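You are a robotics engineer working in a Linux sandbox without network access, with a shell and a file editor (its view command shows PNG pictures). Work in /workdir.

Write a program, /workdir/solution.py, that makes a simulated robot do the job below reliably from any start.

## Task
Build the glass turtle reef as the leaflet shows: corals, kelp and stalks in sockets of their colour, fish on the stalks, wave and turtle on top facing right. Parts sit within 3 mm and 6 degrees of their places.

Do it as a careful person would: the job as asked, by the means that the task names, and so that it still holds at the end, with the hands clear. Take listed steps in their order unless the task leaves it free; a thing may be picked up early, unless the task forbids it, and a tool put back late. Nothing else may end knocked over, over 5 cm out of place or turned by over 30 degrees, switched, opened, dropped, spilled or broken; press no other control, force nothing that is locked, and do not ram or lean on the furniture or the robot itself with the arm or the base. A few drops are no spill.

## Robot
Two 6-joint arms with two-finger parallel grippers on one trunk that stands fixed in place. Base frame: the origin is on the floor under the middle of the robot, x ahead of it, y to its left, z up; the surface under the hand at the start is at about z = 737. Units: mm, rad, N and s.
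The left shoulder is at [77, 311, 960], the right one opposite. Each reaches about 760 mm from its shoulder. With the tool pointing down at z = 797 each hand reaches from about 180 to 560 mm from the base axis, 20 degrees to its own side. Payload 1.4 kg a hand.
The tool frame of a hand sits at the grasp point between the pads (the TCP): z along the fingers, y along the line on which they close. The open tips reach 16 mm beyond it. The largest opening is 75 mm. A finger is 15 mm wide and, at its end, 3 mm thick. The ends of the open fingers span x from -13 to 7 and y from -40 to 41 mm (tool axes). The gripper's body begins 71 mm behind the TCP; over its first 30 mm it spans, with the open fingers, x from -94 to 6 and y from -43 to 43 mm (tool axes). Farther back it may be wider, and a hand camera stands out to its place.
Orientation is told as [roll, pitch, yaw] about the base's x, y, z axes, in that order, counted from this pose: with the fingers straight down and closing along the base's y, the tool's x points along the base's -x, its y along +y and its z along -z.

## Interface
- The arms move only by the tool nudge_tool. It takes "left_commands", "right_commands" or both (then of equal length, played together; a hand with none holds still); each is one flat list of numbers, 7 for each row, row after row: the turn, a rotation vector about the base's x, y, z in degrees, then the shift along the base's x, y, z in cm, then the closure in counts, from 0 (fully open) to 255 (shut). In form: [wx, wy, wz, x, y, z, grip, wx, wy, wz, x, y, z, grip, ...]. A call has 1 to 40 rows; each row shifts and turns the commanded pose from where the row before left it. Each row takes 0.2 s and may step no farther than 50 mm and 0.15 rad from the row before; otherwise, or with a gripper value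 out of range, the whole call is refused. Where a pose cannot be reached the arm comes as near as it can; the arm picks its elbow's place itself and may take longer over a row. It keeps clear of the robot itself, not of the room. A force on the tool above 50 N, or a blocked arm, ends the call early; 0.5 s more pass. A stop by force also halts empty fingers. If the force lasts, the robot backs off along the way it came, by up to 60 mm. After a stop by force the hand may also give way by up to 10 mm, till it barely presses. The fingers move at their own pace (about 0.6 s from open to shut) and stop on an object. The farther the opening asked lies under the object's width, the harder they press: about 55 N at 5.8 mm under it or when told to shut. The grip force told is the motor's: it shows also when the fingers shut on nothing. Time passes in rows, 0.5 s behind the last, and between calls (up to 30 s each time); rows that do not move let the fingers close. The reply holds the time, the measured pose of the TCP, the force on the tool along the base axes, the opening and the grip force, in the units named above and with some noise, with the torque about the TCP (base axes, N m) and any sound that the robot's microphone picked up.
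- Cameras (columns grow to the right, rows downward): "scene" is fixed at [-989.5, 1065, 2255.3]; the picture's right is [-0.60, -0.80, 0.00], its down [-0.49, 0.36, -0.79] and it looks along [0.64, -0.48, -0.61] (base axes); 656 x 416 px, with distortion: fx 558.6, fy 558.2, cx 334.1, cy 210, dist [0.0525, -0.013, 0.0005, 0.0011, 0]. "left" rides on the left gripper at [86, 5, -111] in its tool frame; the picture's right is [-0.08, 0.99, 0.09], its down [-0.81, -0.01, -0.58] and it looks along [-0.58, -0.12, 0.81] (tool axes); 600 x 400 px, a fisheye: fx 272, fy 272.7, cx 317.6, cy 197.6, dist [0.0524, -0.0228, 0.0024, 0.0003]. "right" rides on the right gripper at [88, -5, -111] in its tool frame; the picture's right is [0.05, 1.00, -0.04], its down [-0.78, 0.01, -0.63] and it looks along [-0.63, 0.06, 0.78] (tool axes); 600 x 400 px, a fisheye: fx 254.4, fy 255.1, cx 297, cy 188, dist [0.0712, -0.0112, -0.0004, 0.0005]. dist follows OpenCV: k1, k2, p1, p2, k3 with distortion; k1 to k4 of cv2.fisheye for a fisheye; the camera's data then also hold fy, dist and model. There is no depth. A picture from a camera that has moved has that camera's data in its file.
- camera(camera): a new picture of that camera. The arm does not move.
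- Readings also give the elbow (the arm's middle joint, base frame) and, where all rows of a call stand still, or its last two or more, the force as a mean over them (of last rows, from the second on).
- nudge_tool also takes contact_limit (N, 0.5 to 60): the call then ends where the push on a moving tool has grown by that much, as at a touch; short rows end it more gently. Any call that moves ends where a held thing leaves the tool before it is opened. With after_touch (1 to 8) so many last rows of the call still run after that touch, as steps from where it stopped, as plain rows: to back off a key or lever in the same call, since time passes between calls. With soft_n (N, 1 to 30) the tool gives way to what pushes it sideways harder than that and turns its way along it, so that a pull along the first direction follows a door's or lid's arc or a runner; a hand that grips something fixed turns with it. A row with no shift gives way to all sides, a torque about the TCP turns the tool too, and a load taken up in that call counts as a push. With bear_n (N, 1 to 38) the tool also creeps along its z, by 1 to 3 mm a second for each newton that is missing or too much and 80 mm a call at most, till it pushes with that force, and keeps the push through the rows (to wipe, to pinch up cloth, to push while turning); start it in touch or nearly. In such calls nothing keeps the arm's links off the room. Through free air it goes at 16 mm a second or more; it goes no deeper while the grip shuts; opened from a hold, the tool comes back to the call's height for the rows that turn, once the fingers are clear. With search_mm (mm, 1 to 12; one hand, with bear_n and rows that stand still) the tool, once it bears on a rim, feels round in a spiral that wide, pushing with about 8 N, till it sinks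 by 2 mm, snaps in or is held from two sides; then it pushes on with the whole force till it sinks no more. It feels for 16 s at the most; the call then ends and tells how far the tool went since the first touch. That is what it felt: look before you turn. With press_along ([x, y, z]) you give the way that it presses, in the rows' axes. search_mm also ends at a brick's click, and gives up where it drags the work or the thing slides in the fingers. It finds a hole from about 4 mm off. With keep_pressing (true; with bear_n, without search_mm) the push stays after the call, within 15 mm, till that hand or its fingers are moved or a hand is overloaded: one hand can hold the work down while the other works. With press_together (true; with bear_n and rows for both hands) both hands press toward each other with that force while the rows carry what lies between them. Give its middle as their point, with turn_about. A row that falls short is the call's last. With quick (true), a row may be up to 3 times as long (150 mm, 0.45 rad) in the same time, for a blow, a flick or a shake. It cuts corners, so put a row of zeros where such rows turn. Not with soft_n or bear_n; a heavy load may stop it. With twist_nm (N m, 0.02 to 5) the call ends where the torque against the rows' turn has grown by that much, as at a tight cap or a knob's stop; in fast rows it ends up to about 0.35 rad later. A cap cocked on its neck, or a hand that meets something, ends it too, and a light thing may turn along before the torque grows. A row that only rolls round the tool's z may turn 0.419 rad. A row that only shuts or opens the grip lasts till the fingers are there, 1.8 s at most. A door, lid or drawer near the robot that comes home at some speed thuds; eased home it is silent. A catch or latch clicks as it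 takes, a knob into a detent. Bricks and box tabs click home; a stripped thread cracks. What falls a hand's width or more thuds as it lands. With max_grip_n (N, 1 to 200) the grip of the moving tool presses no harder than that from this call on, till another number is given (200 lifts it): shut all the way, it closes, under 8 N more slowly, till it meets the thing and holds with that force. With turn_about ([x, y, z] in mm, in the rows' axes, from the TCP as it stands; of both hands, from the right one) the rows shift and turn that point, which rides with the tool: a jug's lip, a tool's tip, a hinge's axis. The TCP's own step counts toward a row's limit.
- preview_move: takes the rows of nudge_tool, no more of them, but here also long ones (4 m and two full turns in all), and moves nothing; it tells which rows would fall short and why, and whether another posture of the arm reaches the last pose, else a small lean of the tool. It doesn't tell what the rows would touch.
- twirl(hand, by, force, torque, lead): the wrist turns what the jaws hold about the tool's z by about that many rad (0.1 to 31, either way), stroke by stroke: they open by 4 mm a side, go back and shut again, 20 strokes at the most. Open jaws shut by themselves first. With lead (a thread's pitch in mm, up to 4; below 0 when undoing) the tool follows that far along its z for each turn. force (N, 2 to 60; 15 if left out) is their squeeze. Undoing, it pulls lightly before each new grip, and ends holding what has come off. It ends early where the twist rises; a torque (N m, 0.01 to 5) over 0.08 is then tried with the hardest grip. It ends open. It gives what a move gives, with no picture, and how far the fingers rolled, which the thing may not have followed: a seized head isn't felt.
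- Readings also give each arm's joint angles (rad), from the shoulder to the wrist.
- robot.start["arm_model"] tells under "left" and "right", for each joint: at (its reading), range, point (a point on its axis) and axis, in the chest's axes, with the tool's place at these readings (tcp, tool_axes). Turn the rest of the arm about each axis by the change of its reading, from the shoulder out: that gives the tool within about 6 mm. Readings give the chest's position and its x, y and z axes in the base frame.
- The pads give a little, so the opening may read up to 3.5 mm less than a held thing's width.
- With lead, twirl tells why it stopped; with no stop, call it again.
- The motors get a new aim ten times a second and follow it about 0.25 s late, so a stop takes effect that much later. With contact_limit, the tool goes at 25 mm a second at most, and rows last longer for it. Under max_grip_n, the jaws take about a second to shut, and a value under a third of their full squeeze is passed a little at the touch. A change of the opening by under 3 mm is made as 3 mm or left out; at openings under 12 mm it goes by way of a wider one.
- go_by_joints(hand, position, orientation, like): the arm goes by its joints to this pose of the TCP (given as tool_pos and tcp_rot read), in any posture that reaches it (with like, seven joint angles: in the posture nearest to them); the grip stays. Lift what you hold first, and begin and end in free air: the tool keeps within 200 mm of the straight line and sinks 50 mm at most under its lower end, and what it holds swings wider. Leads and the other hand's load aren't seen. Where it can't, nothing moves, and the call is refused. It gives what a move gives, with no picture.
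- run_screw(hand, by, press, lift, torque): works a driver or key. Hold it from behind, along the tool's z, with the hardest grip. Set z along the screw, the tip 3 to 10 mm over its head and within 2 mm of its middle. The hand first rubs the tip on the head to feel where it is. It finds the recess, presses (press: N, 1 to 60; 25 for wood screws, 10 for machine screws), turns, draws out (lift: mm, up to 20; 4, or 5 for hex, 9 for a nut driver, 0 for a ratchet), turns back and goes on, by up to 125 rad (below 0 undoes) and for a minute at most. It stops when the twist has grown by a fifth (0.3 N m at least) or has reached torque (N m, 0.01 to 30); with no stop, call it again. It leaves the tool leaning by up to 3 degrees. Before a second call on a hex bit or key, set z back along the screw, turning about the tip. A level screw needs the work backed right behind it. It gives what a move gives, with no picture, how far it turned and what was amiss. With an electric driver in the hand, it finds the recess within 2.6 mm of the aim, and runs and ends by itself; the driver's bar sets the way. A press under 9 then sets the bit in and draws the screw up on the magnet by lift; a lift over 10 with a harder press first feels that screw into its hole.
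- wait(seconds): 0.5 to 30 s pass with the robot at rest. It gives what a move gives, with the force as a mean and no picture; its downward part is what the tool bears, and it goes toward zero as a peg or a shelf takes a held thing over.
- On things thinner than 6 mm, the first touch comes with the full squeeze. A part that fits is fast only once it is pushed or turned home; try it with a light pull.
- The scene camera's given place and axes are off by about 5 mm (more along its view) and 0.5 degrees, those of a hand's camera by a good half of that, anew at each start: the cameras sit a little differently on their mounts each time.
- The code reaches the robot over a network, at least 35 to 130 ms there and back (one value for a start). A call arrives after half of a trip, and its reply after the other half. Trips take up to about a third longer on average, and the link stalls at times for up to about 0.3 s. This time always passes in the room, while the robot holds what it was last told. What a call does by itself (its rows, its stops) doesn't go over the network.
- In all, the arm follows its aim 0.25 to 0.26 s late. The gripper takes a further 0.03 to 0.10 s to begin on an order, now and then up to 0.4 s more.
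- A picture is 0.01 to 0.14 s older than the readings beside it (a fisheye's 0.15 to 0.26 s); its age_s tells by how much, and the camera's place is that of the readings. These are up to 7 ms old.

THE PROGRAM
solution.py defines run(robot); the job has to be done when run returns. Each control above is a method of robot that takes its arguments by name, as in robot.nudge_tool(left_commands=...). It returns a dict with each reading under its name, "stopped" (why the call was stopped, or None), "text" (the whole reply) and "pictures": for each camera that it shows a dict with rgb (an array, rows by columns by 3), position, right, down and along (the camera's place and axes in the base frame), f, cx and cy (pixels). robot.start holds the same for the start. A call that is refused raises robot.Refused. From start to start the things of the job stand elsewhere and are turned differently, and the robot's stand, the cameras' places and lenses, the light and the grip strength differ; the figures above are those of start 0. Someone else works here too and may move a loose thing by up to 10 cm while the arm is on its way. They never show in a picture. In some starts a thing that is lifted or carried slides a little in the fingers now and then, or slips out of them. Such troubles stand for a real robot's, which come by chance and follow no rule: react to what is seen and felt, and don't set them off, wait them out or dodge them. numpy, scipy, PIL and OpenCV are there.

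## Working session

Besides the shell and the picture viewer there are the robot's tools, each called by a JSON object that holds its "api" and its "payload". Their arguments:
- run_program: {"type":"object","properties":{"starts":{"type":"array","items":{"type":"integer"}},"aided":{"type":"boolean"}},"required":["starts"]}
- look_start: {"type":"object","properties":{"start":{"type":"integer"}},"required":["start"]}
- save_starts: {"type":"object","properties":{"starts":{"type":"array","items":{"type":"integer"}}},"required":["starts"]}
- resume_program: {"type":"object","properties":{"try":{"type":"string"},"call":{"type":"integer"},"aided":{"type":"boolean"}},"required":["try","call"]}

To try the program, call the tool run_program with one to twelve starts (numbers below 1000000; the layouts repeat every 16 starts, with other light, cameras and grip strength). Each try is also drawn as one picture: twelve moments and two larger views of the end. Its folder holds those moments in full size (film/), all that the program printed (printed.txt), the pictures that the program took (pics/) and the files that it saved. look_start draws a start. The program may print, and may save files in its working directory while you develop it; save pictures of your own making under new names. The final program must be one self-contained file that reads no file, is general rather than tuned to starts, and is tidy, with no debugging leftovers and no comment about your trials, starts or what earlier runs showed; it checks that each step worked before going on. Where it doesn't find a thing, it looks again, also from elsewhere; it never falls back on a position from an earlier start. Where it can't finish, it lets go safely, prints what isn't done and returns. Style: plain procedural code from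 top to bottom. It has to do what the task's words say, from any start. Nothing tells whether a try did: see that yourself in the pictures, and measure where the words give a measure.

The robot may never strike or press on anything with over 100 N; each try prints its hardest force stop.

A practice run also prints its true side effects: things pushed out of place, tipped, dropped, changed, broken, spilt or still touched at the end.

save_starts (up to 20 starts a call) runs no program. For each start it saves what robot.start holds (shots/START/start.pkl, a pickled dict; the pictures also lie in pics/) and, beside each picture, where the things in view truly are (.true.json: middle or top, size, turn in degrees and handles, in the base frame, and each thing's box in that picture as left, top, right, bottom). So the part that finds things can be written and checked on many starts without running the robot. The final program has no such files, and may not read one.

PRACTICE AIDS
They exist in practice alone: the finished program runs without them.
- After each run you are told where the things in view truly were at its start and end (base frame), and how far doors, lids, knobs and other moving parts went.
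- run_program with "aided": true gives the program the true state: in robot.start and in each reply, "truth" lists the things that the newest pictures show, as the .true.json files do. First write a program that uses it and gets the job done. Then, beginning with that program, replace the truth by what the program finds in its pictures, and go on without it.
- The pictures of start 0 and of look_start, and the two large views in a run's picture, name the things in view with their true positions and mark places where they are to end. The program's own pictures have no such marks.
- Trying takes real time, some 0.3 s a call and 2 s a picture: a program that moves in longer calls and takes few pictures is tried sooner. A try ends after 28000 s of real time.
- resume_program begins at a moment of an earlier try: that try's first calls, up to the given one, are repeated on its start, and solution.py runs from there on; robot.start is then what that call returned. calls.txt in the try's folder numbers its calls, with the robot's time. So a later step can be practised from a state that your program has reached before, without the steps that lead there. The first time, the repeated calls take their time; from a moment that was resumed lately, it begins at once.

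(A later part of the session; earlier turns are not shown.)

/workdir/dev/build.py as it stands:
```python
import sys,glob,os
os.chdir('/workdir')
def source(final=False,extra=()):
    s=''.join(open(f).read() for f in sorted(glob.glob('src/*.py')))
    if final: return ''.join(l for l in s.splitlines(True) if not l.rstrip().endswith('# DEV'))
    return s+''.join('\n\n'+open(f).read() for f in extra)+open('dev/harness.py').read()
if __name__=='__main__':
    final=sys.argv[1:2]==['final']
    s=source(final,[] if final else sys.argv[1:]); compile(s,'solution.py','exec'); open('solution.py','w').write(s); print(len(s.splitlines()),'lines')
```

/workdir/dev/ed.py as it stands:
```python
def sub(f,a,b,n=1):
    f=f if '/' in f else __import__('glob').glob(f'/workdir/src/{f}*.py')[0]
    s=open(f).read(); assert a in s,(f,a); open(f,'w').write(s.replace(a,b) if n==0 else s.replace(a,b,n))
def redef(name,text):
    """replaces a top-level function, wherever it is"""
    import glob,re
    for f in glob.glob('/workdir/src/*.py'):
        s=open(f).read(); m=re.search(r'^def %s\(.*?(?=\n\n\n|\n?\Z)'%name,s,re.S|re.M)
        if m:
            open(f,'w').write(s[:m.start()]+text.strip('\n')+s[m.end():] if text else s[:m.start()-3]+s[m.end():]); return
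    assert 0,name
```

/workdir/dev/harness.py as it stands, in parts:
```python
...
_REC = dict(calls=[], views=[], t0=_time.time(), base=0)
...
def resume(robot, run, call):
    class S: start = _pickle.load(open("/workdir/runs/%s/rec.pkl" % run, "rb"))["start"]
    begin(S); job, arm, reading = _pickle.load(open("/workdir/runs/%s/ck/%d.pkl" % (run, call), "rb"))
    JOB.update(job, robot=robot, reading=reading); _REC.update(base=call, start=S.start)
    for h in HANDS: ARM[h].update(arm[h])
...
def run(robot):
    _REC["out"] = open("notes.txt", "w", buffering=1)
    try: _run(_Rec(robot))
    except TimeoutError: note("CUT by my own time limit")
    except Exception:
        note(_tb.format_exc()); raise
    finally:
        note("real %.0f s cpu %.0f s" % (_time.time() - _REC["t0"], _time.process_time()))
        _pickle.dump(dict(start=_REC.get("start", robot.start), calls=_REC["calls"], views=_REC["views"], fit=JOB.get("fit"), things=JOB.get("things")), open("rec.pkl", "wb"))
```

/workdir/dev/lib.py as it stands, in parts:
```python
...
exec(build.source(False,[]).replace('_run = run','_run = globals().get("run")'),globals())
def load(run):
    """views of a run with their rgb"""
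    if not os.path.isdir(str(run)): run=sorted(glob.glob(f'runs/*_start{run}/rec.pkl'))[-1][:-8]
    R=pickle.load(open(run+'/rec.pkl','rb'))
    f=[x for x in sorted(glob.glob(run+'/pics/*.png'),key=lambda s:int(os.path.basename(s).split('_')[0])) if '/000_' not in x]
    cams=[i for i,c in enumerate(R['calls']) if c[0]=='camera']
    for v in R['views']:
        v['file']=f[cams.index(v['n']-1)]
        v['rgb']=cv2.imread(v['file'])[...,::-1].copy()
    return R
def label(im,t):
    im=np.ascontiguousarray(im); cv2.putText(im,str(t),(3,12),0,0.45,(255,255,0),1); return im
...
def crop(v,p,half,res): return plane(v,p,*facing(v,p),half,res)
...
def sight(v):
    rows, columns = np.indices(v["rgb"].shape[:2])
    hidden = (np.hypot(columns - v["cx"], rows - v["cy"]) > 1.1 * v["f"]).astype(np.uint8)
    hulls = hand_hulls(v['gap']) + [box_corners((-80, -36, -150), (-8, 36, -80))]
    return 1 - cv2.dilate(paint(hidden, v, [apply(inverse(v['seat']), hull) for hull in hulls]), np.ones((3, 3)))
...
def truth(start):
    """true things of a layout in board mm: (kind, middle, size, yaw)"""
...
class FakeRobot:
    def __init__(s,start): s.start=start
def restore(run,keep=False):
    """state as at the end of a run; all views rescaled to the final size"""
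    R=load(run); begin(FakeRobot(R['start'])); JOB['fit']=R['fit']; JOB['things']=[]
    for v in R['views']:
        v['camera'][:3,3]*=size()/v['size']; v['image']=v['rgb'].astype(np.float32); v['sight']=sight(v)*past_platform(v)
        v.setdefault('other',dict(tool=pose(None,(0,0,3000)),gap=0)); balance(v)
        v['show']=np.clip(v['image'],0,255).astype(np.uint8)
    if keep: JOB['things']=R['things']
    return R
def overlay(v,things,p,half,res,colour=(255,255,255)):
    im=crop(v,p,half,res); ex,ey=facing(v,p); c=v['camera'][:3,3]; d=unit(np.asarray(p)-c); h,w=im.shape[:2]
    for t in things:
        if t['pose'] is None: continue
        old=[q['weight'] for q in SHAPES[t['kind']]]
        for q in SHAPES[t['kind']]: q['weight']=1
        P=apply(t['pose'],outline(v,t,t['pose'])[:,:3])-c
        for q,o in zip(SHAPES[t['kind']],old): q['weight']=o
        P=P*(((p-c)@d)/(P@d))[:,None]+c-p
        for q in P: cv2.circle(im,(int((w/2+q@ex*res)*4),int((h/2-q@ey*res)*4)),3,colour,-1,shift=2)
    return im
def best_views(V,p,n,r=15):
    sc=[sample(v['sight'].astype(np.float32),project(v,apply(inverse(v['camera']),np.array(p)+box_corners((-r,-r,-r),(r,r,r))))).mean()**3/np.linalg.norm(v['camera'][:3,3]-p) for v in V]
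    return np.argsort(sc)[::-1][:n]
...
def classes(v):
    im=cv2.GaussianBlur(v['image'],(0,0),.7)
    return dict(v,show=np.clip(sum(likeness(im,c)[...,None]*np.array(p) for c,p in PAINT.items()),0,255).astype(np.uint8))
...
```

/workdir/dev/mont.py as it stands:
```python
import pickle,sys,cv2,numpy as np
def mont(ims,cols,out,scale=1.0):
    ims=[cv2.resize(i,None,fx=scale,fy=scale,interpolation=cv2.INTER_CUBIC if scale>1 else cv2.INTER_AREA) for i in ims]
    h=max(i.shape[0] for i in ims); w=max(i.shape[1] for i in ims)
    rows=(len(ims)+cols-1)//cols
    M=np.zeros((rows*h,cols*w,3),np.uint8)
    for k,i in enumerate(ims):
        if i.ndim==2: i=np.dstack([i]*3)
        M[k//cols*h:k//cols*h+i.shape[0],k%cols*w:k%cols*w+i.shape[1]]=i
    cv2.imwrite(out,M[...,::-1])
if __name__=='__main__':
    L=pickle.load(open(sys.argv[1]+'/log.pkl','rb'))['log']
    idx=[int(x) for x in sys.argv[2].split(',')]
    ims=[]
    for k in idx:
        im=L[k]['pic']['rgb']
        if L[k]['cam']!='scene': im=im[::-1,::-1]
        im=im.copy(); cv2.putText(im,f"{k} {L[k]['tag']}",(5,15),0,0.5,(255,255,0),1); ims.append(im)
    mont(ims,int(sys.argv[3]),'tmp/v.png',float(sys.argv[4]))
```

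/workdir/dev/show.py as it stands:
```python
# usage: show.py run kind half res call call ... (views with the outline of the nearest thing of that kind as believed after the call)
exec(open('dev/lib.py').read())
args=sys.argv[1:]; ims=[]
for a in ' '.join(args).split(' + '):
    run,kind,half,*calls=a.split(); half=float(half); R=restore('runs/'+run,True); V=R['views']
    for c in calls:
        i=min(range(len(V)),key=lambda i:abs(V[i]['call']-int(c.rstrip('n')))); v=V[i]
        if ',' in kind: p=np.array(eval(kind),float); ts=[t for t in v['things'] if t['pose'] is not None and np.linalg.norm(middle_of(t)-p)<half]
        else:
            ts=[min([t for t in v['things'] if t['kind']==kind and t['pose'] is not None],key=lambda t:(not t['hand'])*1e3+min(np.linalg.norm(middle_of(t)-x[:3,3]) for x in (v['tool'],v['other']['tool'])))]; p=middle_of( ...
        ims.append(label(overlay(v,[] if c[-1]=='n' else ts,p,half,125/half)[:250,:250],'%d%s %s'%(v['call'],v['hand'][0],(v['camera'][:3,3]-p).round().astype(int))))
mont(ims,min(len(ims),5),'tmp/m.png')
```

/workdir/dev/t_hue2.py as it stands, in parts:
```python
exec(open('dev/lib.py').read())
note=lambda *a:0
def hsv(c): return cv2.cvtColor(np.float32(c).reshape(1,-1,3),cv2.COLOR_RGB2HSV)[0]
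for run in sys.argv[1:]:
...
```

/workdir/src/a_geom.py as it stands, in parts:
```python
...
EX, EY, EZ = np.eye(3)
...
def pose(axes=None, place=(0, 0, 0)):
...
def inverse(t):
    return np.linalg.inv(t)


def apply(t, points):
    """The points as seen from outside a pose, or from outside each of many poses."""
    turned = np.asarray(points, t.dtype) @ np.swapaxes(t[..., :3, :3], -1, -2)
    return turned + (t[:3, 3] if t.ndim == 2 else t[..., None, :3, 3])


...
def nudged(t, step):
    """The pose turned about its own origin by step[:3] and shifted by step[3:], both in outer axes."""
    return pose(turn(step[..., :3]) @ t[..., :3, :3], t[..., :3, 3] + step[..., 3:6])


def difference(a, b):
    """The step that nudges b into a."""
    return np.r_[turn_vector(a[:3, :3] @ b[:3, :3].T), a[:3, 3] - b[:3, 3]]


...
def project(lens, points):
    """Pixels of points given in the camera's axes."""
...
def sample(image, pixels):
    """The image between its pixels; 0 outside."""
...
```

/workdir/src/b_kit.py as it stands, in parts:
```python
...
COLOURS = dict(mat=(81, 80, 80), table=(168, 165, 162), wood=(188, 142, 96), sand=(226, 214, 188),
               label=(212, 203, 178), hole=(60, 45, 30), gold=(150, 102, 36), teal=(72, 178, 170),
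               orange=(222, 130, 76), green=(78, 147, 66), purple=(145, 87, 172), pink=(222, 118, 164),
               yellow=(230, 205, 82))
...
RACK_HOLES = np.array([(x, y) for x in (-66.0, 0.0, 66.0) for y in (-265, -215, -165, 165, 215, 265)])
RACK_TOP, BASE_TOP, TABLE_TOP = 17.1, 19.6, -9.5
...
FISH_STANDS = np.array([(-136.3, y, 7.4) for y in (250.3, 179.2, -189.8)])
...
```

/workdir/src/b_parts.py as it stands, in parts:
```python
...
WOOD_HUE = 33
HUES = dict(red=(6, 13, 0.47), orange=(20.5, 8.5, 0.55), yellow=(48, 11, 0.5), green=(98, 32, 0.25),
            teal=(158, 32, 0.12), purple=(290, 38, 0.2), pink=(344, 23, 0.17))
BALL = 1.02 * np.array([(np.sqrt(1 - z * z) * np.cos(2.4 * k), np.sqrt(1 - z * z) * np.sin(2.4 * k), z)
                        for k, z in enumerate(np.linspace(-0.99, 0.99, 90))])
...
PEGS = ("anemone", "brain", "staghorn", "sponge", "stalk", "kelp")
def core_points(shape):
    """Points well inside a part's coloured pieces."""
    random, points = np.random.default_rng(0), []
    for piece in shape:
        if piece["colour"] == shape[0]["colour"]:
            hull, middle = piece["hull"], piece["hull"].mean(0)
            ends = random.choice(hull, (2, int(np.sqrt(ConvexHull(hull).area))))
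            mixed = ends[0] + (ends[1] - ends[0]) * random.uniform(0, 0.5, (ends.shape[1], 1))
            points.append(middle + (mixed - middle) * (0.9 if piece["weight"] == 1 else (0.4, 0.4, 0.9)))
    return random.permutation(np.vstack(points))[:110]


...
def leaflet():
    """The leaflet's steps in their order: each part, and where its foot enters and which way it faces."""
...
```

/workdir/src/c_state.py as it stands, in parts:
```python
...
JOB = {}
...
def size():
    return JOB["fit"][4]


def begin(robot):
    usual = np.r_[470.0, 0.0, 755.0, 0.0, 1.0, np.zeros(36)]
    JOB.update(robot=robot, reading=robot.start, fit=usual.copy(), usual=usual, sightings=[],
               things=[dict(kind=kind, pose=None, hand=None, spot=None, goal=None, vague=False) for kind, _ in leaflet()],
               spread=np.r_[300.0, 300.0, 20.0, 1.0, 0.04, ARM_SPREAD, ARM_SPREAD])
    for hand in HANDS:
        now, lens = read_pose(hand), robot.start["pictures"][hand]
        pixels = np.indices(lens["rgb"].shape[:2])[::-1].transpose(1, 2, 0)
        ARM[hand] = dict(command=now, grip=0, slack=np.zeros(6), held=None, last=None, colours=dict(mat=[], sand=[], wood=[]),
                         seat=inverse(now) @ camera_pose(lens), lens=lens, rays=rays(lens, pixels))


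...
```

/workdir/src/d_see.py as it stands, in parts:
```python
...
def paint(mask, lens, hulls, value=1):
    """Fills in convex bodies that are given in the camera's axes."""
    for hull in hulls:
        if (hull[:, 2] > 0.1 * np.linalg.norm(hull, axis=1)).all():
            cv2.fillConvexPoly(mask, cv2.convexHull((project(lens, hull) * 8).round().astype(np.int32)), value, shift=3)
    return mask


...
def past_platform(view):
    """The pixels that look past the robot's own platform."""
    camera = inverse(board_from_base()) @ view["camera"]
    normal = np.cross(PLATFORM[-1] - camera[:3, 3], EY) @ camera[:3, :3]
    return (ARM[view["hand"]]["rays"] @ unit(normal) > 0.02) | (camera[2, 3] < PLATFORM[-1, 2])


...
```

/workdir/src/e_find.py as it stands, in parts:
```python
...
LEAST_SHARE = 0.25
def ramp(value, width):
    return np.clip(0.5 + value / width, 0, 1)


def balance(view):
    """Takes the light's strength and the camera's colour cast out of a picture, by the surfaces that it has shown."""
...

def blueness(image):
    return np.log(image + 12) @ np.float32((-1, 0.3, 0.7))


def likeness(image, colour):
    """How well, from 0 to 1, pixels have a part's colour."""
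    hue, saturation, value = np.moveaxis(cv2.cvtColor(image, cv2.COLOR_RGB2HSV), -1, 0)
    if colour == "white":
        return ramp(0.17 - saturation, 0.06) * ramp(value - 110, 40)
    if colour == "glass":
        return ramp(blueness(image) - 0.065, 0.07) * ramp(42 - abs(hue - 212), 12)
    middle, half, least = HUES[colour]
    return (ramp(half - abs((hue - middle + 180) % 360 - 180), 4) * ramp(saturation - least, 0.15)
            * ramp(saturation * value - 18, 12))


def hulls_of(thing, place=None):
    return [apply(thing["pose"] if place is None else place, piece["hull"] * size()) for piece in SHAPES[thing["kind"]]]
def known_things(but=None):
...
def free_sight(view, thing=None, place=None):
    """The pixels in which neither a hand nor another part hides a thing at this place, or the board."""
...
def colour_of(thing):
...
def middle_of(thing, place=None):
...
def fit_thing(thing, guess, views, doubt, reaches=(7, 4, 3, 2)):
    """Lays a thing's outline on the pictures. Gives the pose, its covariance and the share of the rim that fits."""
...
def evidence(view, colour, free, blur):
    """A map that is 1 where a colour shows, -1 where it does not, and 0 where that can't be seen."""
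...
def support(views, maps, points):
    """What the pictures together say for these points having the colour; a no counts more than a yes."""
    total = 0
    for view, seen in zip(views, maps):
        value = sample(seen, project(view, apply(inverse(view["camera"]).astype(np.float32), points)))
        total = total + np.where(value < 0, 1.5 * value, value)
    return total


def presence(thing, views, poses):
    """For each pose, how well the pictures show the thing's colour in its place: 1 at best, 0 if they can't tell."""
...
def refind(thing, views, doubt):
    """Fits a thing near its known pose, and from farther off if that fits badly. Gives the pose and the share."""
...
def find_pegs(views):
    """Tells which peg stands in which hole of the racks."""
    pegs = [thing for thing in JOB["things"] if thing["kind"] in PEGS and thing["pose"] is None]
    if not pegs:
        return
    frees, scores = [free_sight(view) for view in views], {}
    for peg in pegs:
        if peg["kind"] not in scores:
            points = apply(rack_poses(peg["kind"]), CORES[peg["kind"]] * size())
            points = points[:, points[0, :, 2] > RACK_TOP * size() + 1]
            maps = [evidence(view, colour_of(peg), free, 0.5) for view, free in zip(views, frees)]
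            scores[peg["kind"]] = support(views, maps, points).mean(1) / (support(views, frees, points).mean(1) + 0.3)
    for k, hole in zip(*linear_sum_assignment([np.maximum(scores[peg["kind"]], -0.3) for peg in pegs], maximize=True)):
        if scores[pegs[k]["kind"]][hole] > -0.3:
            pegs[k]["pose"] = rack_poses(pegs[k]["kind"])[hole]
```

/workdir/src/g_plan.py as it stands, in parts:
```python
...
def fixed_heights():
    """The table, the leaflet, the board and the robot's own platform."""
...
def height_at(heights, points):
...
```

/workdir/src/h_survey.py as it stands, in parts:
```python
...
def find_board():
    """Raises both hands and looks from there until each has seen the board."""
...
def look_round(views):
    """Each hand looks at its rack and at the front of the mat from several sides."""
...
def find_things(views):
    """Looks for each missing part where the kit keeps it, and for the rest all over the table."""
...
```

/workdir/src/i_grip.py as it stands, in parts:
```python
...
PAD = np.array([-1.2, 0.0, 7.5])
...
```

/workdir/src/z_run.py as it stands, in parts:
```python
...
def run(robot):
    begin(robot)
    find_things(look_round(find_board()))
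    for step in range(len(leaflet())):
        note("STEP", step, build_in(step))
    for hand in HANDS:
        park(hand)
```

```bash
cd /workdir; export OMP_NUM_THREADS=1; cat > /tmp/e.py <<'E'
exec(open('dev/ed.py').read())
sub('b_parts','''HUES = dict(red=(6, 13, 0.47), orange=(20.5, 8.5, 0.55), yellow=(48, 11, 0.5), green=(98, 32, 0.25),
            teal=(158, 32, 0.12), purple=(290, 38, 0.2), pink=(344, 23, 0.17))''',
'''# For each colour: its usual hue and saturation, how far a pixel's hue may be off, and the least share of that saturation.
HUES = dict(red=(8, 0.6, 12, 0.72), orange=(21, 0.7, 11, 0.72), yellow=(45, 0.68, 12, 0.72), green=(100, 0.52, 32, 0.48),
            teal=(154, 0.35, 34, 0.33), purple=(294, 0.42, 38, 0.48), pink=(350, 0.45, 23, 0.38))''')
sub('e_find','''    middle, half, least = HUES[colour]
    return (ramp(half - abs((hue - middle + 180) % 360 - 180), 4) * ramp(saturation - least, 0.15)
            * ramp(saturation * value - 18, 12))
''','''    middle, usual, half, least = JOB["hues"][colour]
    margin = np.minimum(half, abs(hue_gap(hue, WOOD_HUE))) - abs(hue_gap(hue, middle))
    return ramp(margin, 4) * ramp(saturation - least * usual, 0.15) * ramp(saturation * value - 18, 12)


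def learn_colours(views):
    """Colours differ a little from kit to kit: takes them from what stands in the racks and on the stands."""
    seen, colours = [], [colour_of(thing) for thing in JOB["things"] if thing["kind"] in PEGS + ("fish",)]
    for spot in np.r_[np.c_[RACK_HOLES, np.full(len(RACK_HOLES), RACK_TOP + 10)], FISH_STANDS + 15 * EZ] * size():
        shades = [np.float32([COLOURS["wood"]])]
        for view in views:
            pixels = project(view, apply(inverse(view["camera"]), spot + 2.5 * BALL))
            shades.append(sample(view["image"], pixels)[sample(view["sight"], pixels) > 0])
        hue, saturation, _ = cv2.cvtColor(np.vstack(shades)[None], cv2.COLOR_RGB2HSV)[0].T
        seen.append((np.median(hue_gap(hue, 50)) + 50, np.median(saturation)))
    hue, saturation = np.transpose(seen)
    plain = np.minimum(np.hypot(hue_gap(hue, WOOD_HUE) / 3, (saturation - 0.52) / 0.1), 3)
    gains = np.array([np.maximum(plain - np.hypot(2 * hue_gap(hue, usual[0]) / usual[2], (saturation - usual[1]) / 0.15), 0)
                      for usual in map(HUES.get, colours)])
    gains *= np.equal.outer(np.array(colours) == "red", np.arange(len(seen)) >= len(RACK_HOLES))
    pairs = [(colours[k], spot) for k, spot in zip(*linear_sum_assignment(gains, maximize=True)) if gains[k, spot] > 0]
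    for colour in {colour for colour, _ in pairs}:
        JOB["hues"][colour] = (*np.median([seen[spot] for own, spot in pairs if own == colour], 0), *HUES[colour][2:])
    note("hues", {colour: (round(h), round(s, 2)) for colour, (h, s, _, _) in JOB["hues"].items()})  # DEV
''')
sub('e_find','''def blueness(image):''','''def hue_gap(a, b):
    return (a - b + 180) % 360 - 180


def blueness(image):''')
sub('c_state','sightings=[],','sightings=[], hues=dict(HUES),')
sub('e_find','''    for k, hole in zip(*linear_sum_assignment([np.maximum(scores[peg["kind"]], -0.3) for peg in pegs], maximize=True)):
        if scores[pegs[k]["kind"]][hole] > -0.3:
''','''    empty = [all(np.linalg.norm(thing["pose"][:2, 3] - hole * size()) > 8 for thing in known_things()) for hole in RACK_HOLES]
    gains = np.array([np.maximum(scores[peg["kind"]] + 0.3, 0) * empty for peg in pegs])
    for k, hole in zip(*linear_sum_assignment(gains, maximize=True)):
        note("peg", pegs[k]["kind"], hole, "%.2f" % scores[pegs[k]["kind"]][hole])  # DEV
        if gains[k, hole] > 0:
''')
E
python3 /tmp/e.py; cat > dev/t_find.py <<'E'
exec(open('dev/lib.py').read())
import time
LOG=[]
def note(*a): LOG.append(a)
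def survey(run):
    R=restore('runs/'+run); JOB['things']=[dict(kind=kind, pose=None, hand=None, spot=None, goal=None,vague=False) for kind, _ in leaflet()]
    return [v for v in R['views'][:12 if run>'015' else 14] if v['located']]
if __name__=='__main__':
  for run in sys.argv[1:]:
    V=survey(run); LOG.clear(); t0=time.time(); learn_colours(V); find_things(V); T,s=truth(int(run.split('start')[1])); out=[]
    for k,p,_ in T:
        d=min([np.linalg.norm((np.vstack(hulls_of(t)).max(0)+np.vstack(hulls_of(t)).min(0))/2-p) for t in known_things() if t['kind']==k]+[999])
        if d>4: out.append('%s%s off %.0f'%(k,p.round().astype(int),d))
    sc={}
    for a in LOG:
        if a[0]=='peg' and float(a[3])>-.3: sc[a[1][:4]]=min(sc.get(a[1][:4],9),float(a[3]))
    H=JOB['hues']
    print(run[-2:],'%.0fs'%(time.time()-t0),[round(H[c][0]) for c in('pink','red','orange','yellow')],*sc.values(),'|',*['%s:%s'%(a[1][:4],a[3][6:]) for a in LOG if a[0]=='search'],'|',[t['kind'] for t in JOB['things'] if t['pose'] is None] or '',*out,flush=True)
E
cat > dev/surveys <<'E'
017_start33 017_start34 017_start35 017_start38 016_start18 016_start19 009_start16 009_start17 010_start20 010_start21 010_start22 010_start23 010_start24 010_start25 010_start26 011_start27 010_start28 013_start29 010_start30 011_start39
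E
cat dev/surveys | xargs -n 10 -P 2 python3 dev/t_find.py 2>&1 | sort
```

```text
16 5s [-6, 12, 17, 40] 0.46 0.06 0.41 0.14 0.04 0.59 | wave:0.55 stal:0.61 stal:0.00 | ['stalk'] stalk[ -70 -141   31] off 59
17 6s [2, 9, 27, 47] 0.71 0.52 0.55 0.55 0.64 | wave:0.59 kelp:0.75 kelp:0.46 | ['stalk'] stalk[   2 -280   30] off 446 kelp[-65 260  38] off 12 stalk[  -2 -136   30] off 304 stalk[ -64 -161   33] off 322
18 4s [2, 12, 19, 39] 0.53 0.26 0.4 0.3 0.7 0.69 | wave:0.68 stal:0.00 stal:0.00 | ['stalk', 'stalk', 'kelp'] stalk[   0 -263   34] off 529 kelp[-65 262  39] off 119 stalk[   1 -164   34] off 431 stalk[ -87 -168   31] off 431
19 5s [-2, 12, 19, 38] 0.4 0.16 0.51 0.39 0.89 | wave:0.49 stal:0.32 | ['kelp', 'kelp'] stalk[   0 -267   34] off 437 kelp[ 66 166  39] off 999 stalk[ -16 -146   31] off 323 kelp[ 67 267  39] off 999 stalk[ -66 -166   34] off 358
20 5s [-2, 11, 24, 43] 0.18 0.55 0.74 0.48 0.61 | wave:0.42 fish:0.63 stal:0.00 stal:0.00 stal:0.00 | ['stalk', 'stalk', 'stalk'] stalk[   0 -262   34] off 999 stalk[   0 -162   34] off 999 stalk[ -61 -142   31] off 999
21 3s [-7, 10, 22, 44] 0.82 0.37 0.67 0.68 0.02 0.68 | wave:0.64 | 
22 4s [-9, 6, 24, 44] 0.66 0.39 0.69 0.69 -0.29 0.58 | wave:0.68 stal:0.00 | ['stalk'] stalk[   9 -143   30] off 76
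23 3s [-2, 7, 18, 39] 0.66 0.48 0.79 0.79 0.19 0.75 | wave:0.00 stal:0.74 | ['wave']
24 4s [-1, 2, 20, 41] 0.69 0.19 0.39 0.64 -0.18 0.81 | wave:0.65 | ['stalk', 'stalk'] stalk[   6 -142   31] off 124 stalk[ -81 -144   31] off 147
25 4s [-4, 8, 24, 44] 0.55 0.08 0.36 0.45 0.57 0.68 | wave:0.47 kelp:0.87 | ['stalk', 'stalk'] stalk[   0 -261   33] off 64 stalk[   0 -162   33] off 118 stalk[ -65 -163   33] off 98
26 4s [-2, 12, 20, 42] 0.51 0.22 0.4 0.58 0.05 0.38 | wave:0.47 stal:0.84 | 
27 4s [2, 9, 26, 43] 0.42 -0.28 0.08 0.43 0.42 | wave:0.58 fish:0.60 | ['stalk', 'stalk', 'stalk'] stalk[   0 -264   34] off 999 stalk[  15 -143   31] off 999 stalk[ -66 -164   34] off 999
28 4s [-13, 10, 22, 42] 0.69 0.41 0.48 0.48 0.34 0.71 | wave:0.59 stal:0.88 | 
29 2s [-7, 6, 21, 41] 0.63 0.36 0.49 0.53 0.09 0.61 | wave:0.37 stal:0.00 | ['stalk'] stalk[ -91 -161   32] off 91
30 5s [6, 14, 25, 48] 0.7 0.6 0.43 0.55 -0.2 0.75 | wave:0.57 stal:0.56 | ['stalk'] stalk[ -90 -184   32] off 91
33 5s [-8, 6, 17, 38] 0.7 0.08 0.44 0.42 0.74 0.71 | wave:0.55 kelp:0.38 | ['stalk', 'stalk'] stalk[   2 -280   30] off 544 stalk[  -2 -136   30] off 401 stalk[ -64 -161   33] off 421
34 3s [1, 15, 25, 45] 0.64 0.5 0.41 0.53 -0.16 0.7 | wave:0.34 kelp:0.81 |  stalk[ -87 -168   31] off 87
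35 4s [-12, 2, 23, 41] 0.63 0.41 0.37 0.48 0.55 | wave:0.43 | ['stalk', 'stalk', 'stalk'] stalk[   0 -267   34] off 999 stalk[ -16 -146   31] off 999 stalk[ -66 -166   34] off 999
38 8s [-6, -3, 14, 36] 0.6 0.5 0.35 -0.03 0.68 | turt:0.33 wave:0.39 kelp:0.41 stal:0.42 brai:0.36 brai:0.40 |  brain[ 65 261  23] off 10 kelp[-65 261  38] off 50 stalk[   9 -143   30] off 117 stalk[ -65 -162   33] off 118 brain[  0 212  23] off 10
39 5s [-11, 13, 24, 42] 0.56 0.0 0.46 0.67 0.54 | wave:0.49 stal:0.00 stal:0.00 stal:0.00 | ['stalk', 'stalk', 'stalk'] stalk[   0 -267   35] off 999 stalk[   0 -167   35] off 999 stalk[ -87 -153   32] off 999
```

```bash
cd /workdir; export OMP_NUM_THREADS=1; cat > /tmp/e.py <<'E'
exec(open('dev/ed.py').read())
redef('learn_colours','''
def shade_at(views, spot):
    """The hue and the saturation that the pictures show at a spot."""
    shades = [np.float32([COLOURS["wood"]])]
    for view in views:
        pixels = project(view, apply(inverse(view["camera"]), spot * size() + 2.5 * BALL))
        shades.append(sample(view["image"], pixels)[sample(view["sight"], pixels) > 0])
    hue, saturation, _ = cv2.cvtColor(np.vstack(shades)[None], cv2.COLOR_RGB2HSV)[0].T
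    return np.median(hue_gap(hue, 0)), np.median(saturation)


def learn_colours(views):
    """The warm colours lie close to the wood's and differ from kit to kit: takes them from the parts themselves."""
    holes = np.c_[RACK_HOLES, np.full(len(RACK_HOLES), RACK_TOP)]
    for colour, spots in (("pink", holes + 5 * EZ), ("orange", holes + 4 * EZ), ("yellow", holes + 15 * EZ),
                          ("red", FISH_STANDS + 15 * EZ)):
        seen = np.array([shade_at(views, spot) for spot in spots])
        gain = (np.minimum(np.linalg.norm((seen - (WOOD_HUE, 0.52)) / (3, 0.1), axis=1), 3)
                - np.linalg.norm((seen - HUES[colour][:2]) / (HUES[colour][2] / 2, 0.15), axis=1))
        if gain.max() > 0:
            JOB["hues"][colour] = (*seen[(gain > 0) & (gain >= np.sort(gain)[-2])].mean(0), *HUES[colour][2:])
    note("hues", {colour: (round(h), round(s, 2)) for colour, (h, s, _, _) in JOB["hues"].items()})  # DEV
''')
sub('b_parts','pink=(350,','pink=(-10,')
sub('b_parts','teal=(154, 0.35, 34, 0.33)','teal=(158, 0.35, 32, 0.33)')
E
python3 /tmp/e.py; cat dev/surveys | xargs -n 10 -P 2 python3 dev/t_find.py 2>&1 | sort
```

```text
16 6s [-7, 12, 18, 43] 0.47 -0.15 0.52 0.12 0.25 0.53 | wave:0.55 stal:0.90 stal:0.87 | 
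17 7s [1, 8, 28, 49] 0.63 0.56 0.62 0.52 -0.07 0.55 | wave:0.59 stal:0.82 stal:0.63 | 
18 4s [-4, 12, 19, 41] 0.55 0.05 0.57 0.24 0.08 0.57 | wave:0.68 stal:0.82 | 
19 4s [-4, 11, 19, 41] 0.41 -0.07 0.59 0.32 -0.05 0.66 | wave:0.49 stal:0.00 | ['stalk'] stalk[ -16 -146   31] off 55
20 5s [-6, 10, 24, 46] 0.17 0.46 0.79 0.54 0.2 0.6 | wave:0.42 fish:0.62 stal:0.66 | ['stalk'] stalk[   0 -262   34] off 99
21 4s [-11, 9, 23, 47] 0.82 0.3 0.77 0.68 -0.01 0.73 | wave:0.64 | 
22 5s [-13, 6, 24, 46] 0.68 0.37 0.78 0.58 0.08 0.61 | wave:0.68 stal:0.88 | 
23 3s [-6, 7, 18, 41] 0.66 0.13 0.86 0.77 0.09 0.72 | wave:0.00 stal:0.91 | ['wave']
24 6s [-8, 1, 20, 44] 0.72 0.03 0.52 0.63 0.41 0.77 | wave:0.65 stal:0.93 stal:0.84 | 
25 3s [-12, 8, 24, 47] 0.54 -0.2 0.53 0.38 -0.03 0.54 | wave:0.47 | 
26 5s [-6, 12, 21, 44] 0.53 0.2 0.44 0.61 -0.04 0.47 | wave:0.47 stal:0.84 | 
27 5s [-4, 9, 26, 49] 0.35 -0.28 0.14 0.26 0.11 0.36 | wave:0.58 fish:0.60 stal:0.00 | ['stalk'] stalk[  15 -143   31] off 83
28 5s [-17, 10, 23, 46] 0.75 0.06 0.63 0.49 0.28 0.74 | wave:0.59 stal:0.90 | 
29 3s [-11, 6, 21, 43] 0.65 0.16 0.65 0.55 0.09 0.7 | wave:0.37 stal:0.95 | 
30 6s [2, 14, 25, 49] 0.63 0.68 0.6 0.54 0.06 0.71 | wave:0.57 stal:0.67 stal:0.80 | 
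33 4s [-12, 6, 19, 42] 0.69 -0.17 0.54 0.4 -0.04 0.59 | wave:0.55 stal:0.74 stal:0.00 | ['stalk'] stalk[  -2 -136   30] off 68
34 3s [-4, 15, 25, 47] 0.67 0.49 0.47 0.61 0.18 0.68 | wave:0.34 stal:0.75 | 
35 4s [-17, 2, 23, 44] 0.66 0.41 0.52 0.46 0.2 0.54 | wave:0.43 stal:0.83 | 
38 6s [-11, -3, 15, 40] 0.61 0.42 0.31 -0.18 0.67 | wave:0.39 brai:0.37 brai:0.47 | ['stalk'] brain[ 65 261  23] off 9 stalk[   9 -143   30] off 76 brain[  0 212  23] off 10
39 5s [-16, 12, 24, 45] 0.59 0.01 0.56 0.62 -0.1 0.54 | wave:0.49 stal:0.94 | 
```

```bash
cd /workdir; export OMP_NUM_THREADS=1; cat > dev/t_cls2.py <<'E'
exec(open('dev/t_find.py').read().split("if __name__")[0])
ims=[]
for run,p in (('017_start38',(0,212,28)),('017_start33',(-2,-136,32)),('010_start20',(0,-262,36)),('011_start27',(15,-143,31))):
    V=survey(run); learn_colours(V); p=np.array(p,float)
    for i in best_views(V,p,4):
        v=V[i]; ims+= [label(crop(v,p,(22,40),3),'%s%d'%(v['hand'][0],np.linalg.norm(v['camera'][:3,3]-p))),crop(classes(v),p,(22,40),3)]
        c=cv2.cvtColor(sample(v['image'],project(v,apply(inverse(v['camera']),p+np.outer([-20,5,25] if p[1]<0 else [-8,0,8],EZ))))[None],cv2.COLOR_RGB2HSV)[0]
        print(run[-2:],*['%.0f/%.2f/%.0f'%tuple(x) for x in c],end=' | ')
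    print()
mont(ims,8,'tmp/m.png')
E
python3 dev/t_cls2.py
```

```text
38 28/0.77/109 39/0.83/172 50/0.34/200 | 38 31/0.78/128 40/0.78/189 50/0.32/200 | 38 29/0.82/85 36/0.83/151 36/0.32/223 | 38 34/0.81/141 39/0.75/178 37/0.36/219 | 
33 167/0.47/45 167/0.50/69 177/0.47/105 | 33 176/0.55/52 165/0.44/71 181/0.51/122 | 33 172/0.44/57 159/0.35/84 179/0.46/171 | 33 164/0.38/62 157/0.33/83 179/0.45/173 | 
20 145/0.39/48 148/0.43/84 162/0.45/111 | 20 45/0.49/63 43/0.33/108 56/0.28/135 | 20 49/0.52/79 71/0.30/117 101/0.21/164 | 20 140/0.37/63 149/0.38/107 165/0.45/166 | 
27 158/0.41/52 142/0.38/74 155/0.42/100 | 27 87/0.25/58 128/0.29/93 155/0.39/122 | 27 171/0.45/73 157/0.36/90 165/0.40/113 | 27 160/0.34/64 135/0.25/106 148/0.30/115 | 
```

View /workdir/tmp/m.png

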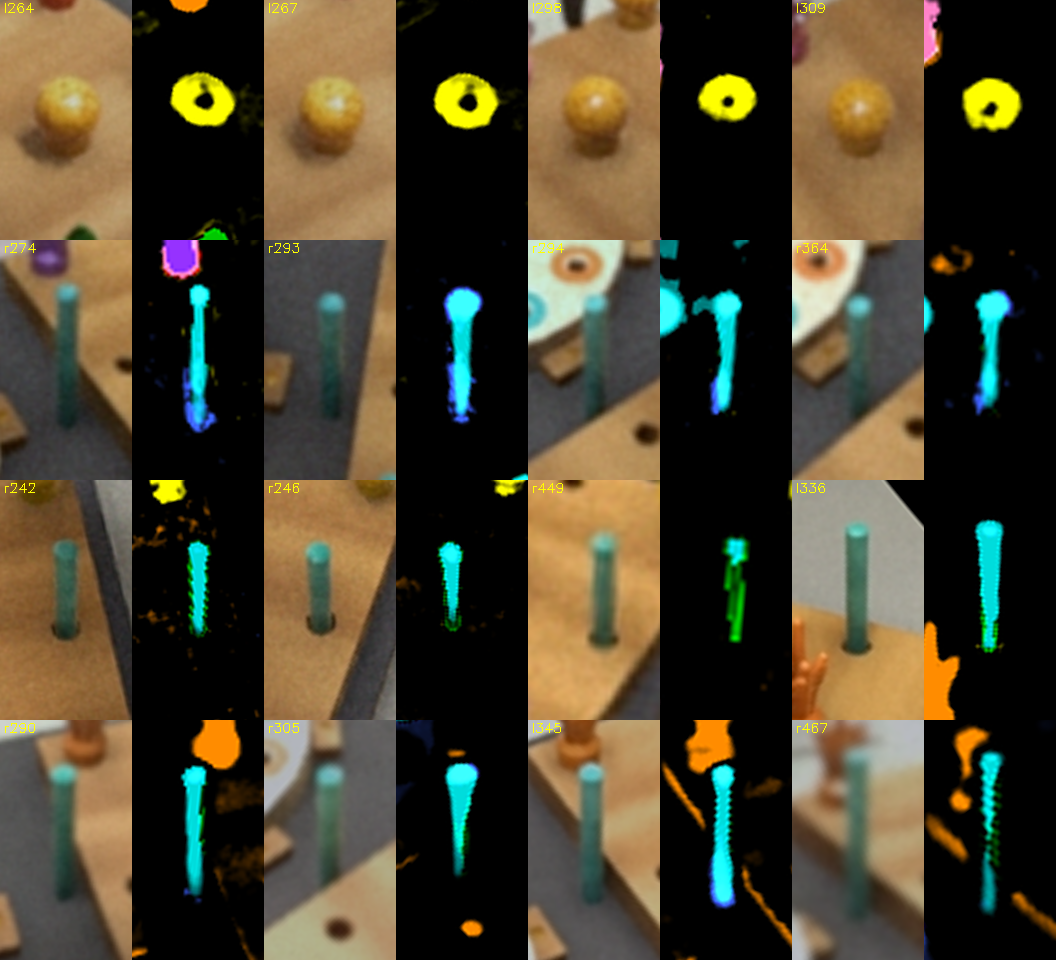

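```bash
cd /workdir; export OMP_NUM_THREADS=1; cat > /tmp/e.py <<'E'
exec(open('dev/ed.py').read())
sub('b_parts','''            points.append(middle + (mixed - middle) * (0.9 if piece["weight"] == 1 else (0.4, 0.4, 0.9)))''',
'''            inset = np.clip(1 - 4.5 / np.ptp(hull, axis=0), 0.3, 0.9) if piece["weight"] == 1 else (0.4, 0.4, 0.9)
            points.append(middle + (mixed - middle) * inset)''')
sub('e_find','''    margin = np.minimum(half, abs(hue_gap(hue, WOOD_HUE))) - abs(hue_gap(hue, middle))
''','''    unlike_wood = abs(hue_gap(hue, WOOD_HUE)) + 60 * np.maximum(saturation - 0.65, 0)
    margin = np.minimum(half, unlike_wood) - abs(hue_gap(hue, middle))
''')
sub('e_find','''        value = sample(seen, project(view, apply(inverse(view["camera"]).astype(np.float32), points)))
        total = total + np.where(value < 0, 1.5 * value, value)''','''        local = apply(inverse(view["camera"]).astype(np.float32), points)
        value = sample(seen, project(view, local)) / np.maximum((local ** 2).sum(-1) / 330 ** 2, 1)
        total = total + np.where(value < 0, 1.5 * value, value)''')
sub('e_find','a no counts more than a yes."""','a no counts more, a far picture less."""')
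E
python3 /tmp/e.py; cat dev/surveys | xargs -n 10 -P 2 python3 dev/t_find.py 2>&1 | sort | sed -E 's/\[[-0-9, ]+\] //'
```

```text
16 5s 0.6 0.37 0.62 0.07 0.58 0.66 | wave:0.55 stal:0.90 stal:0.87 | 
17 5s 0.7 0.57 0.72 0.62 0.44 0.73 | wave:0.59 stal:0.83 stal:0.62 | 
18 4s 0.57 0.66 0.67 0.45 0.6 0.67 | wave:0.68 stal:0.82 | 
19 4s 0.54 0.47 0.72 0.38 0.56 0.73 | wave:0.49 stal:0.74 | 
20 5s 0.3 0.67 0.84 0.51 -0.23 0.67 | wave:0.43 fish:0.63 stal:0.67 | 
21 3s 0.84 0.76 0.81 0.77 0.63 0.8 | wave:0.64 | 
22 5s 0.7 0.75 0.81 0.65 0.65 0.61 | wave:0.68 stal:0.88 | 
23 3s 0.66 0.8 0.88 0.83 0.74 0.8 | wave:0.51 stal:0.90 | 
24 6s 0.79 0.63 0.69 0.65 0.72 0.84 | wave:0.65 stal:0.84 stal:0.92 | 
25 3s 0.69 0.53 0.61 0.48 0.3 0.58 | wave:0.59 | 
26 4s 0.6 0.4 0.63 0.69 0.39 0.5 | wave:0.48 stal:0.84 | 
27 4s 0.48 0.12 0.34 0.27 0.55 0.51 | wave:0.58 fish:0.59 stal:0.73 | 
28 4s 0.75 0.78 0.68 0.44 0.8 0.8 | wave:0.60 stal:0.90 | 
29 3s 0.68 0.64 0.74 0.71 0.68 0.78 | wave:0.39 stal:0.94 | 
30 5s 0.72 0.73 0.71 0.62 0.63 0.8 | wave:0.57 stal:0.66 stal:0.80 | 
33 5s 0.75 0.51 0.67 0.66 0.58 0.73 | wave:0.55 stal:0.75 stal:0.86 | 
34 4s 0.71 0.67 0.55 0.76 0.74 0.77 | wave:0.55 stal:0.75 | 
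35 4s 0.71 0.73 0.72 0.51 0.65 0.65 | wave:0.43 stal:0.82 | 
38 4s 0.61 0.35 0.62 0.48 0.45 0.77 | wave:0.40 stal:0.66 | 
39 4s 0.63 0.49 0.67 0.68 0.56 0.64 | wave:0.49 stal:0.95 | 
```

```bash
cd /workdir; export OMP_NUM_THREADS=1; cat > /tmp/e.py <<'E'
exec(open('dev/ed.py').read())
sub('dev/lib.py','''        v['rgb']=cv2.imread(v['file'])[...,::-1].copy()
''','')
s=open('dev/lib.py').read(); a=s.index('def restore'); b=s.index('def overlay')
s=s[:a]+'''def ready(v):
    if 'rgb' in v: return v
    v['rgb']=cv2.imread(v['file'])[...,::-1].copy()
    v['image']=v['rgb'].astype(np.float32); v['sight']=sight(v)*past_platform(v)
    v.setdefault('other',dict(tool=pose(None,(0,0,3000)),gap=0)); balance(v)
    v['show']=np.clip(v['image'],0,255).astype(np.uint8); return v
def restore(run,keep=False):
    """state as at the end of a run; the survey's views are ready and rescaled to the final size"""
    R=load(run); V=R['views']
    if R.get('parent'): V=load('runs/'+R['parent'])['views']
    begin(FakeRobot(R['start'])); JOB['fit']=R['fit']; JOB['things']=[]
    for v in V[:14]:
        v['camera'][:3,3]*=size()/v['size']; ready(v)
    if keep: learn_colours([v for v in V[:12] if v['located']]); JOB['things']=R['things']
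    return R
'''+s[b:]
s=s.replace("def load(run):","note=lambda *a:0\ndef load(run):")
open('dev/lib.py','w').write(s)
sub('dev/show.py','v=V[i]','v=ready(V[i])')
sub('dev/harness.py','_REC.update(base=call, start=S.start)','_REC.update(base=call, start=S.start, parent=_pickle.load(open("/workdir/runs/%s/rec.pkl" % run, "rb")).get("parent") or run)')
sub('dev/harness.py','calls=_REC["calls"], views','parent=_REC.get("parent"), calls=_REC["calls"], views')
sub('z_run','''    find_things(look_round(find_board()))
''','''    views = look_round(find_board())
    learn_colours(views)
    find_things(views)
''')
E
python3 /tmp/e.py; cat > dev/t_held.py <<'E'
exec(open('dev/lib.py').read())
import re,collections
res=collections.defaultdict(list); rnd=np.random.default_rng(1)
for run in sys.argv[1:]:
    R=restore('runs/'+run,True); V=R['views']; nf=0
    for l in open(f'runs/{run}/notes.txt'):
        if 'TAKE' in l: fresh=True
        m=re.match(r'\[(\d+)\] HELD (\w+) (\d)',l)
        if not m or not fresh: continue
        fresh=False; nf+=m[2]=='fish'
        if m[2]=='fish' and nf>3 or m[3]=='1': continue
        c=int(m[1]); vs=[ready(dict(v)) for v in V if v['call']<=c and v['call']>c-6][-2:]; JOB['things']=vs[-1]['things']
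        t=[t for t in JOB['things'] if t['hand']==vs[0]['hand'] and t['kind']==m[2]][-1]; tool=vs[0]['tool']; p0=t['pose']
        axes=block_diag(*[tool[:3,:3]]*2); pivot=np.eye(6); pivot[3:,:3]=np.cross(np.eye(3),p0[:3,3]-apply(tool,PAD)).T
        doubt=pivot@axes@np.diag([0.04,0.08,0.05,2,0.6,2])**2@axes.T@pivot.T
        p,sh=refind(t,vs,doubt); d=difference(p,p0); e=[]
        for step in ((0,0,0,5,0,0),(0,0,0,0,0,5),(0,.2,0,0,0,0),(0,.3,0,4,0,7)):
            t['pose']=nudged(p,pivot@axes@np.array(step)*rnd.choice([-1,1])); q,s2=refind(t,vs,doubt); e.append(np.linalg.norm((q-p)[:3,3]) if s2>LEAST_SHARE else -1)
        t['pose']=p0; res[m[2]].append((sh,presence(t,vs,p[None])[0],np.linalg.norm(d[3:]),57*np.linalg.norm(d[:3]),*e))
        if np.linalg.norm(d[3:])>4.5 or sh<.3: print(run,c,m[2],np.array(res[m[2]][-1]).round(2))
for k,r in res.items():
    r=np.array(r); print(k[:4],len(r),'share %.2f/%.2f pres %.2f/%.2f move %.1f/%.1f rot %.1f'%(r[:,0].min(),np.median(r[:,0]),r[:,1].min(),np.median(r[:,1]),np.median(r[:,2]),r[:,2].max(),r[:,3].max()),'wrong',(r[:,4:]>1.5).sum(0),'none',(r[:,4:]<0).sum(0))
E
python3 dev/t_held.py 017_start33 017_start34 017_start35 017_start38
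```

```text
017_start33 53 anemone [ 0.53  0.76  6.25 25.34  1.21  1.31  1.95  2.61]
017_start38 555 sponge [ 0.56  0.8  12.91  6.59  7.43  4.92  2.02  5.75]
anem 7 share 0.45/0.55 pres 0.53/0.72 move 1.9/6.3 rot 25.3 wrong [4 4 7 6] none [0 0 0 0]
brai 5 share 0.47/0.56 pres 0.31/0.64 move 1.7/1.8 rot 2.3 wrong [2 2 4 4] none [0 0 0 0]
stag 10 share 0.52/0.67 pres 0.41/0.84 move 2.3/3.9 rot 3.1 wrong [2 4 5 7] none [0 0 0 0]
spon 11 share 0.40/0.55 pres 0.11/0.51 move 1.7/12.9 rot 6.6 wrong [6 7 8 7] none [0 1 0 2]
stal 10 share 0.61/0.88 pres 0.20/0.64 move 1.4/2.4 rot 2.4 wrong [ 2 10  1  6] none [0 0 0 0]
kelp 7 share 0.36/0.76 pres 0.28/0.47 move 2.4/3.0 rot 1.7 wrong [0 0 2 2] none [0 0 0 0]
fish 10 share 0.44/0.65 pres 0.36/0.73 move 1.4/3.0 rot 9.8 wrong [1 0 1 4] none [0 0 0 0]
```

```bash
cd /workdir; export OMP_NUM_THREADS=1; cat > /tmp/e.py <<'E'
exec(open('dev/ed.py').read())
redef('refind','''
def overlap(thing, views, maps, ground, place):
    """The area (mm2) of a thing's silhouettes that shows its colour, less the area that does not."""
    hulls, area = hulls_of(thing, place), 0
    for hull in hulls:
        hull[:, 2] = np.maximum(hull[:, 2], ground)
    for view, seen in zip(views, maps):
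        back = inverse(view["camera"])
        mask = paint(np.zeros_like(view["sight"]), view, [apply(back, hull) for hull in hulls])
        area += cv2.mean(seen, mask)[0] * cv2.countNonZero(mask) * (apply(back, middle_of(thing)) ** 2).sum() / view["f"] ** 2
    return area


def refind(thing, views, doubt):
    """Fits a thing at its known pose, or farther off if its colour plainly shows there. Gives the pose and the share."""
    place, _, share = fit_thing(thing, thing["pose"], views, doubt)
    if len(views) < 2:
        return place, share
    maps = [evidence(view, colour_of(thing), free_sight(view, thing, place), 0.7) for view in views]
    maps = [np.maximum(seen, NEG * seen) for seen in maps]
    ground, hold = height_at(fixed_heights(), place[:3, 3]), np.linalg.inv(doubt)
    random, middle, scatter = np.random.default_rng(0), np.zeros(6), 5 * doubt
    for count in (150, 70, 50, 50):
        steps = random.multivariate_normal(middle, scatter, count, method="cholesky")
        costs = [LAM * np.sqrt(step @ hold @ step) - overlap(thing, views, maps, ground, nudged(thing["pose"], step))
                 for step in steps]
        best = steps[np.argsort(costs)[:10]]
        middle, scatter = best[:5].mean(0), np.cov(best.T) + 0.1 * scatter
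    other, _, its_share = fit_thing(thing, nudged(thing["pose"], middle), views, doubt, (4, 3, 2))
    gain = overlap(thing, views, maps, ground, other) - overlap(thing, views, maps, ground, place)
    return (other, its_share) if gain + KS * (its_share - share) > MARG else (place, share)
''')
sub('dev/t_held.py',"res=collections","NEG,LAM,KS,MARG=eval(os.environ.get('P','.5,4,100,10'))\nres=collections")
E
python3 /tmp/e.py; time (for P in .5,4,100,10 1,8,100,10; do P=$P python3 dev/t_held.py 017_start33 017_start34 017_start35 017_start38 > tmp/o$P.txt & done; wait); tail -n 20 tmp/o.5,4,100,10.txt tmp/o1,8,100,10.txt
```

```text
==> tmp/o.5,4,100,10.txt <==
017_start33 53 anemone [ 0.55  0.69  4.7  11.77  1.14  0.47  0.44  0.57]
017_start33 213 sponge [ 0.58  0.15  6.4  15.69  2.05  2.74  2.03  0.59]
017_start34 311 sponge [0.46 0.78 5.11 7.36 0.91 1.5  1.34 1.38]
017_start34 405 kelp [ 0.56  0.71  4.73 13.94  0.84  0.63  0.92  0.85]
017_start38 503 sponge [ 0.58  0.61  6.93 13.73  1.27  2.55  2.2   3.21]
017_start38 555 sponge [ 0.62  0.79 12.79  7.32  0.17  4.24  0.6   2.12]
anem 7 share 0.55/0.63 pres 0.54/0.74 move 3.4/4.7 rot 12.4 wrong [1 3 5 4] none [0 0 0 0]
brai 5 share 0.49/0.56 pres 0.31/0.64 move 1.7/4.5 rot 11.6 wrong [1 2 3 3] none [0 0 0 0]
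stag 10 share 0.52/0.69 pres 0.41/0.85 move 2.4/4.3 rot 3.7 wrong [1 0 4 5] none [0 0 0 0]
spon 11 share 0.45/0.58 pres 0.15/0.61 move 3.4/12.8 rot 15.7 wrong [4 4 6 7] none [0 0 0 0]
stal 10 share 0.61/0.88 pres 0.20/0.64 move 1.4/2.4 rot 2.4 wrong [1 9 1 4] none [0 0 0 0]
kelp 7 share 0.39/0.73 pres 0.34/0.59 move 3.1/4.7 rot 15.5 wrong [2 2 4 3] none [0 0 0 1]
fish 10 share 0.44/0.69 pres 0.36/0.79 move 1.4/3.0 rot 9.8 wrong [0 0 1 2] none [0 0 0 0]

==> tmp/o1,8,100,10.txt <==
017_start33 53 anemone [ 0.5   0.71  5.55 15.77  1.32  0.38  0.06  1.61]
017_start33 121 brain [0.44 0.35 5.71 7.3  1.02 3.45 3.65 7.2 ]
017_start33 213 sponge [ 0.52  0.16  6.4  16.19  2.32  2.57  2.43  0.55]
017_start34 311 sponge [0.49 0.79 5.   7.75 1.37 2.15 1.88 1.41]
017_start34 405 kelp [ 0.63  0.7   4.8  15.52  0.8   0.91  0.82  1.13]
017_start35 58 anemone [0.59 0.58 7.65 7.38 6.   5.84 6.39 5.98]
017_start38 51 anemone [ 0.84  0.83  4.85 14.65  0.61  1.02  1.21  0.66]
017_start38 503 sponge [ 0.53  0.58  7.87 13.8   0.31  0.49  2.61  3.29]
017_start38 555 sponge [ 0.62  0.78 12.82  8.13  0.48  3.91  1.06  3.37]
017_start38 622 kelp [ 0.37  0.47  7.4  17.47  4.13  4.55  7.15 -1.  ]
anem 7 share 0.50/0.64 pres 0.58/0.73 move 4.0/7.6 rot 15.8 wrong [1 1 4 6] none [0 0 0 0]
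brai 5 share 0.44/0.58 pres 0.35/0.64 move 1.7/5.7 rot 9.3 wrong [1 3 3 4] none [0 0 0 0]
stag 10 share 0.46/0.63 pres 0.41/0.87 move 2.6/4.4 rot 4.9 wrong [3 4 4 4] none [0 0 0 0]
spon 11 share 0.48/0.53 pres 0.09/0.58 move 3.5/12.8 rot 16.2 wrong [4 7 7 8] none [0 0 0 0]
stal 10 share 0.61/0.88 pres 0.20/0.64 move 1.4/2.4 rot 2.4 wrong [2 8 2 5] none [0 0 0 0]
kelp 7 share 0.37/0.73 pres 0.34/0.61 move 3.3/7.4 rot 17.5 wrong [2 2 3 3] none [0 0 0 1]
fish 10 share 0.44/0.69 pres 0.36/0.79 move 1.4/3.0 rot 9.8 wrong [0 0 1 2] none [0 0 0 0]
real	0m55.466s
user	1m49.402s
sys	0m0.523s
```

```bash
cd /workdir; export OMP_NUM_THREADS=1; cat > dev/t_ev.py <<'E'
# usage: run:call:kind ...  picture + evidence (green yes, red no) of the last two views
exec(open('dev/lib.py').read())
ims=[]
for a in sys.argv[1:]:
    run,c,kind=a.split(':'); c=int(c); R=restore('runs/'+run,True); vs=[ready(dict(v)) for v in R['views'] if v['call']<=c][-2:]; JOB['things']=vs[-1]['things']
    t=min([t for t in known_things() if t['kind']==kind],key=lambda t:np.linalg.norm(middle_of(t)-vs[0]['tool'][:3,3])); p=middle_of(t); h=65 if kind=='wave' else 40
    for v in vs:
        e=evidence(v,colour_of(t),free_sight(v,t,t['pose']),.5); w=dict(v,show=np.uint8(np.clip(np.dstack([-e*130,e*220,0*e]),0,255)))
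        ims+=[crop(v,p,(h*.6,h),120/h)[:240,:144],overlay(w,[t],p,(h*.6,h),120/h)[:240,:144]]
mont(ims,8,'tmp/m.png')
E
python3 dev/t_ev.py 017_start38:555:sponge 017_start33:213:sponge 017_start34:405:kelp 017_start33:53:anemone 017_start33:121:brain 017_start35:298:stalk
```

```text
(no output)
```

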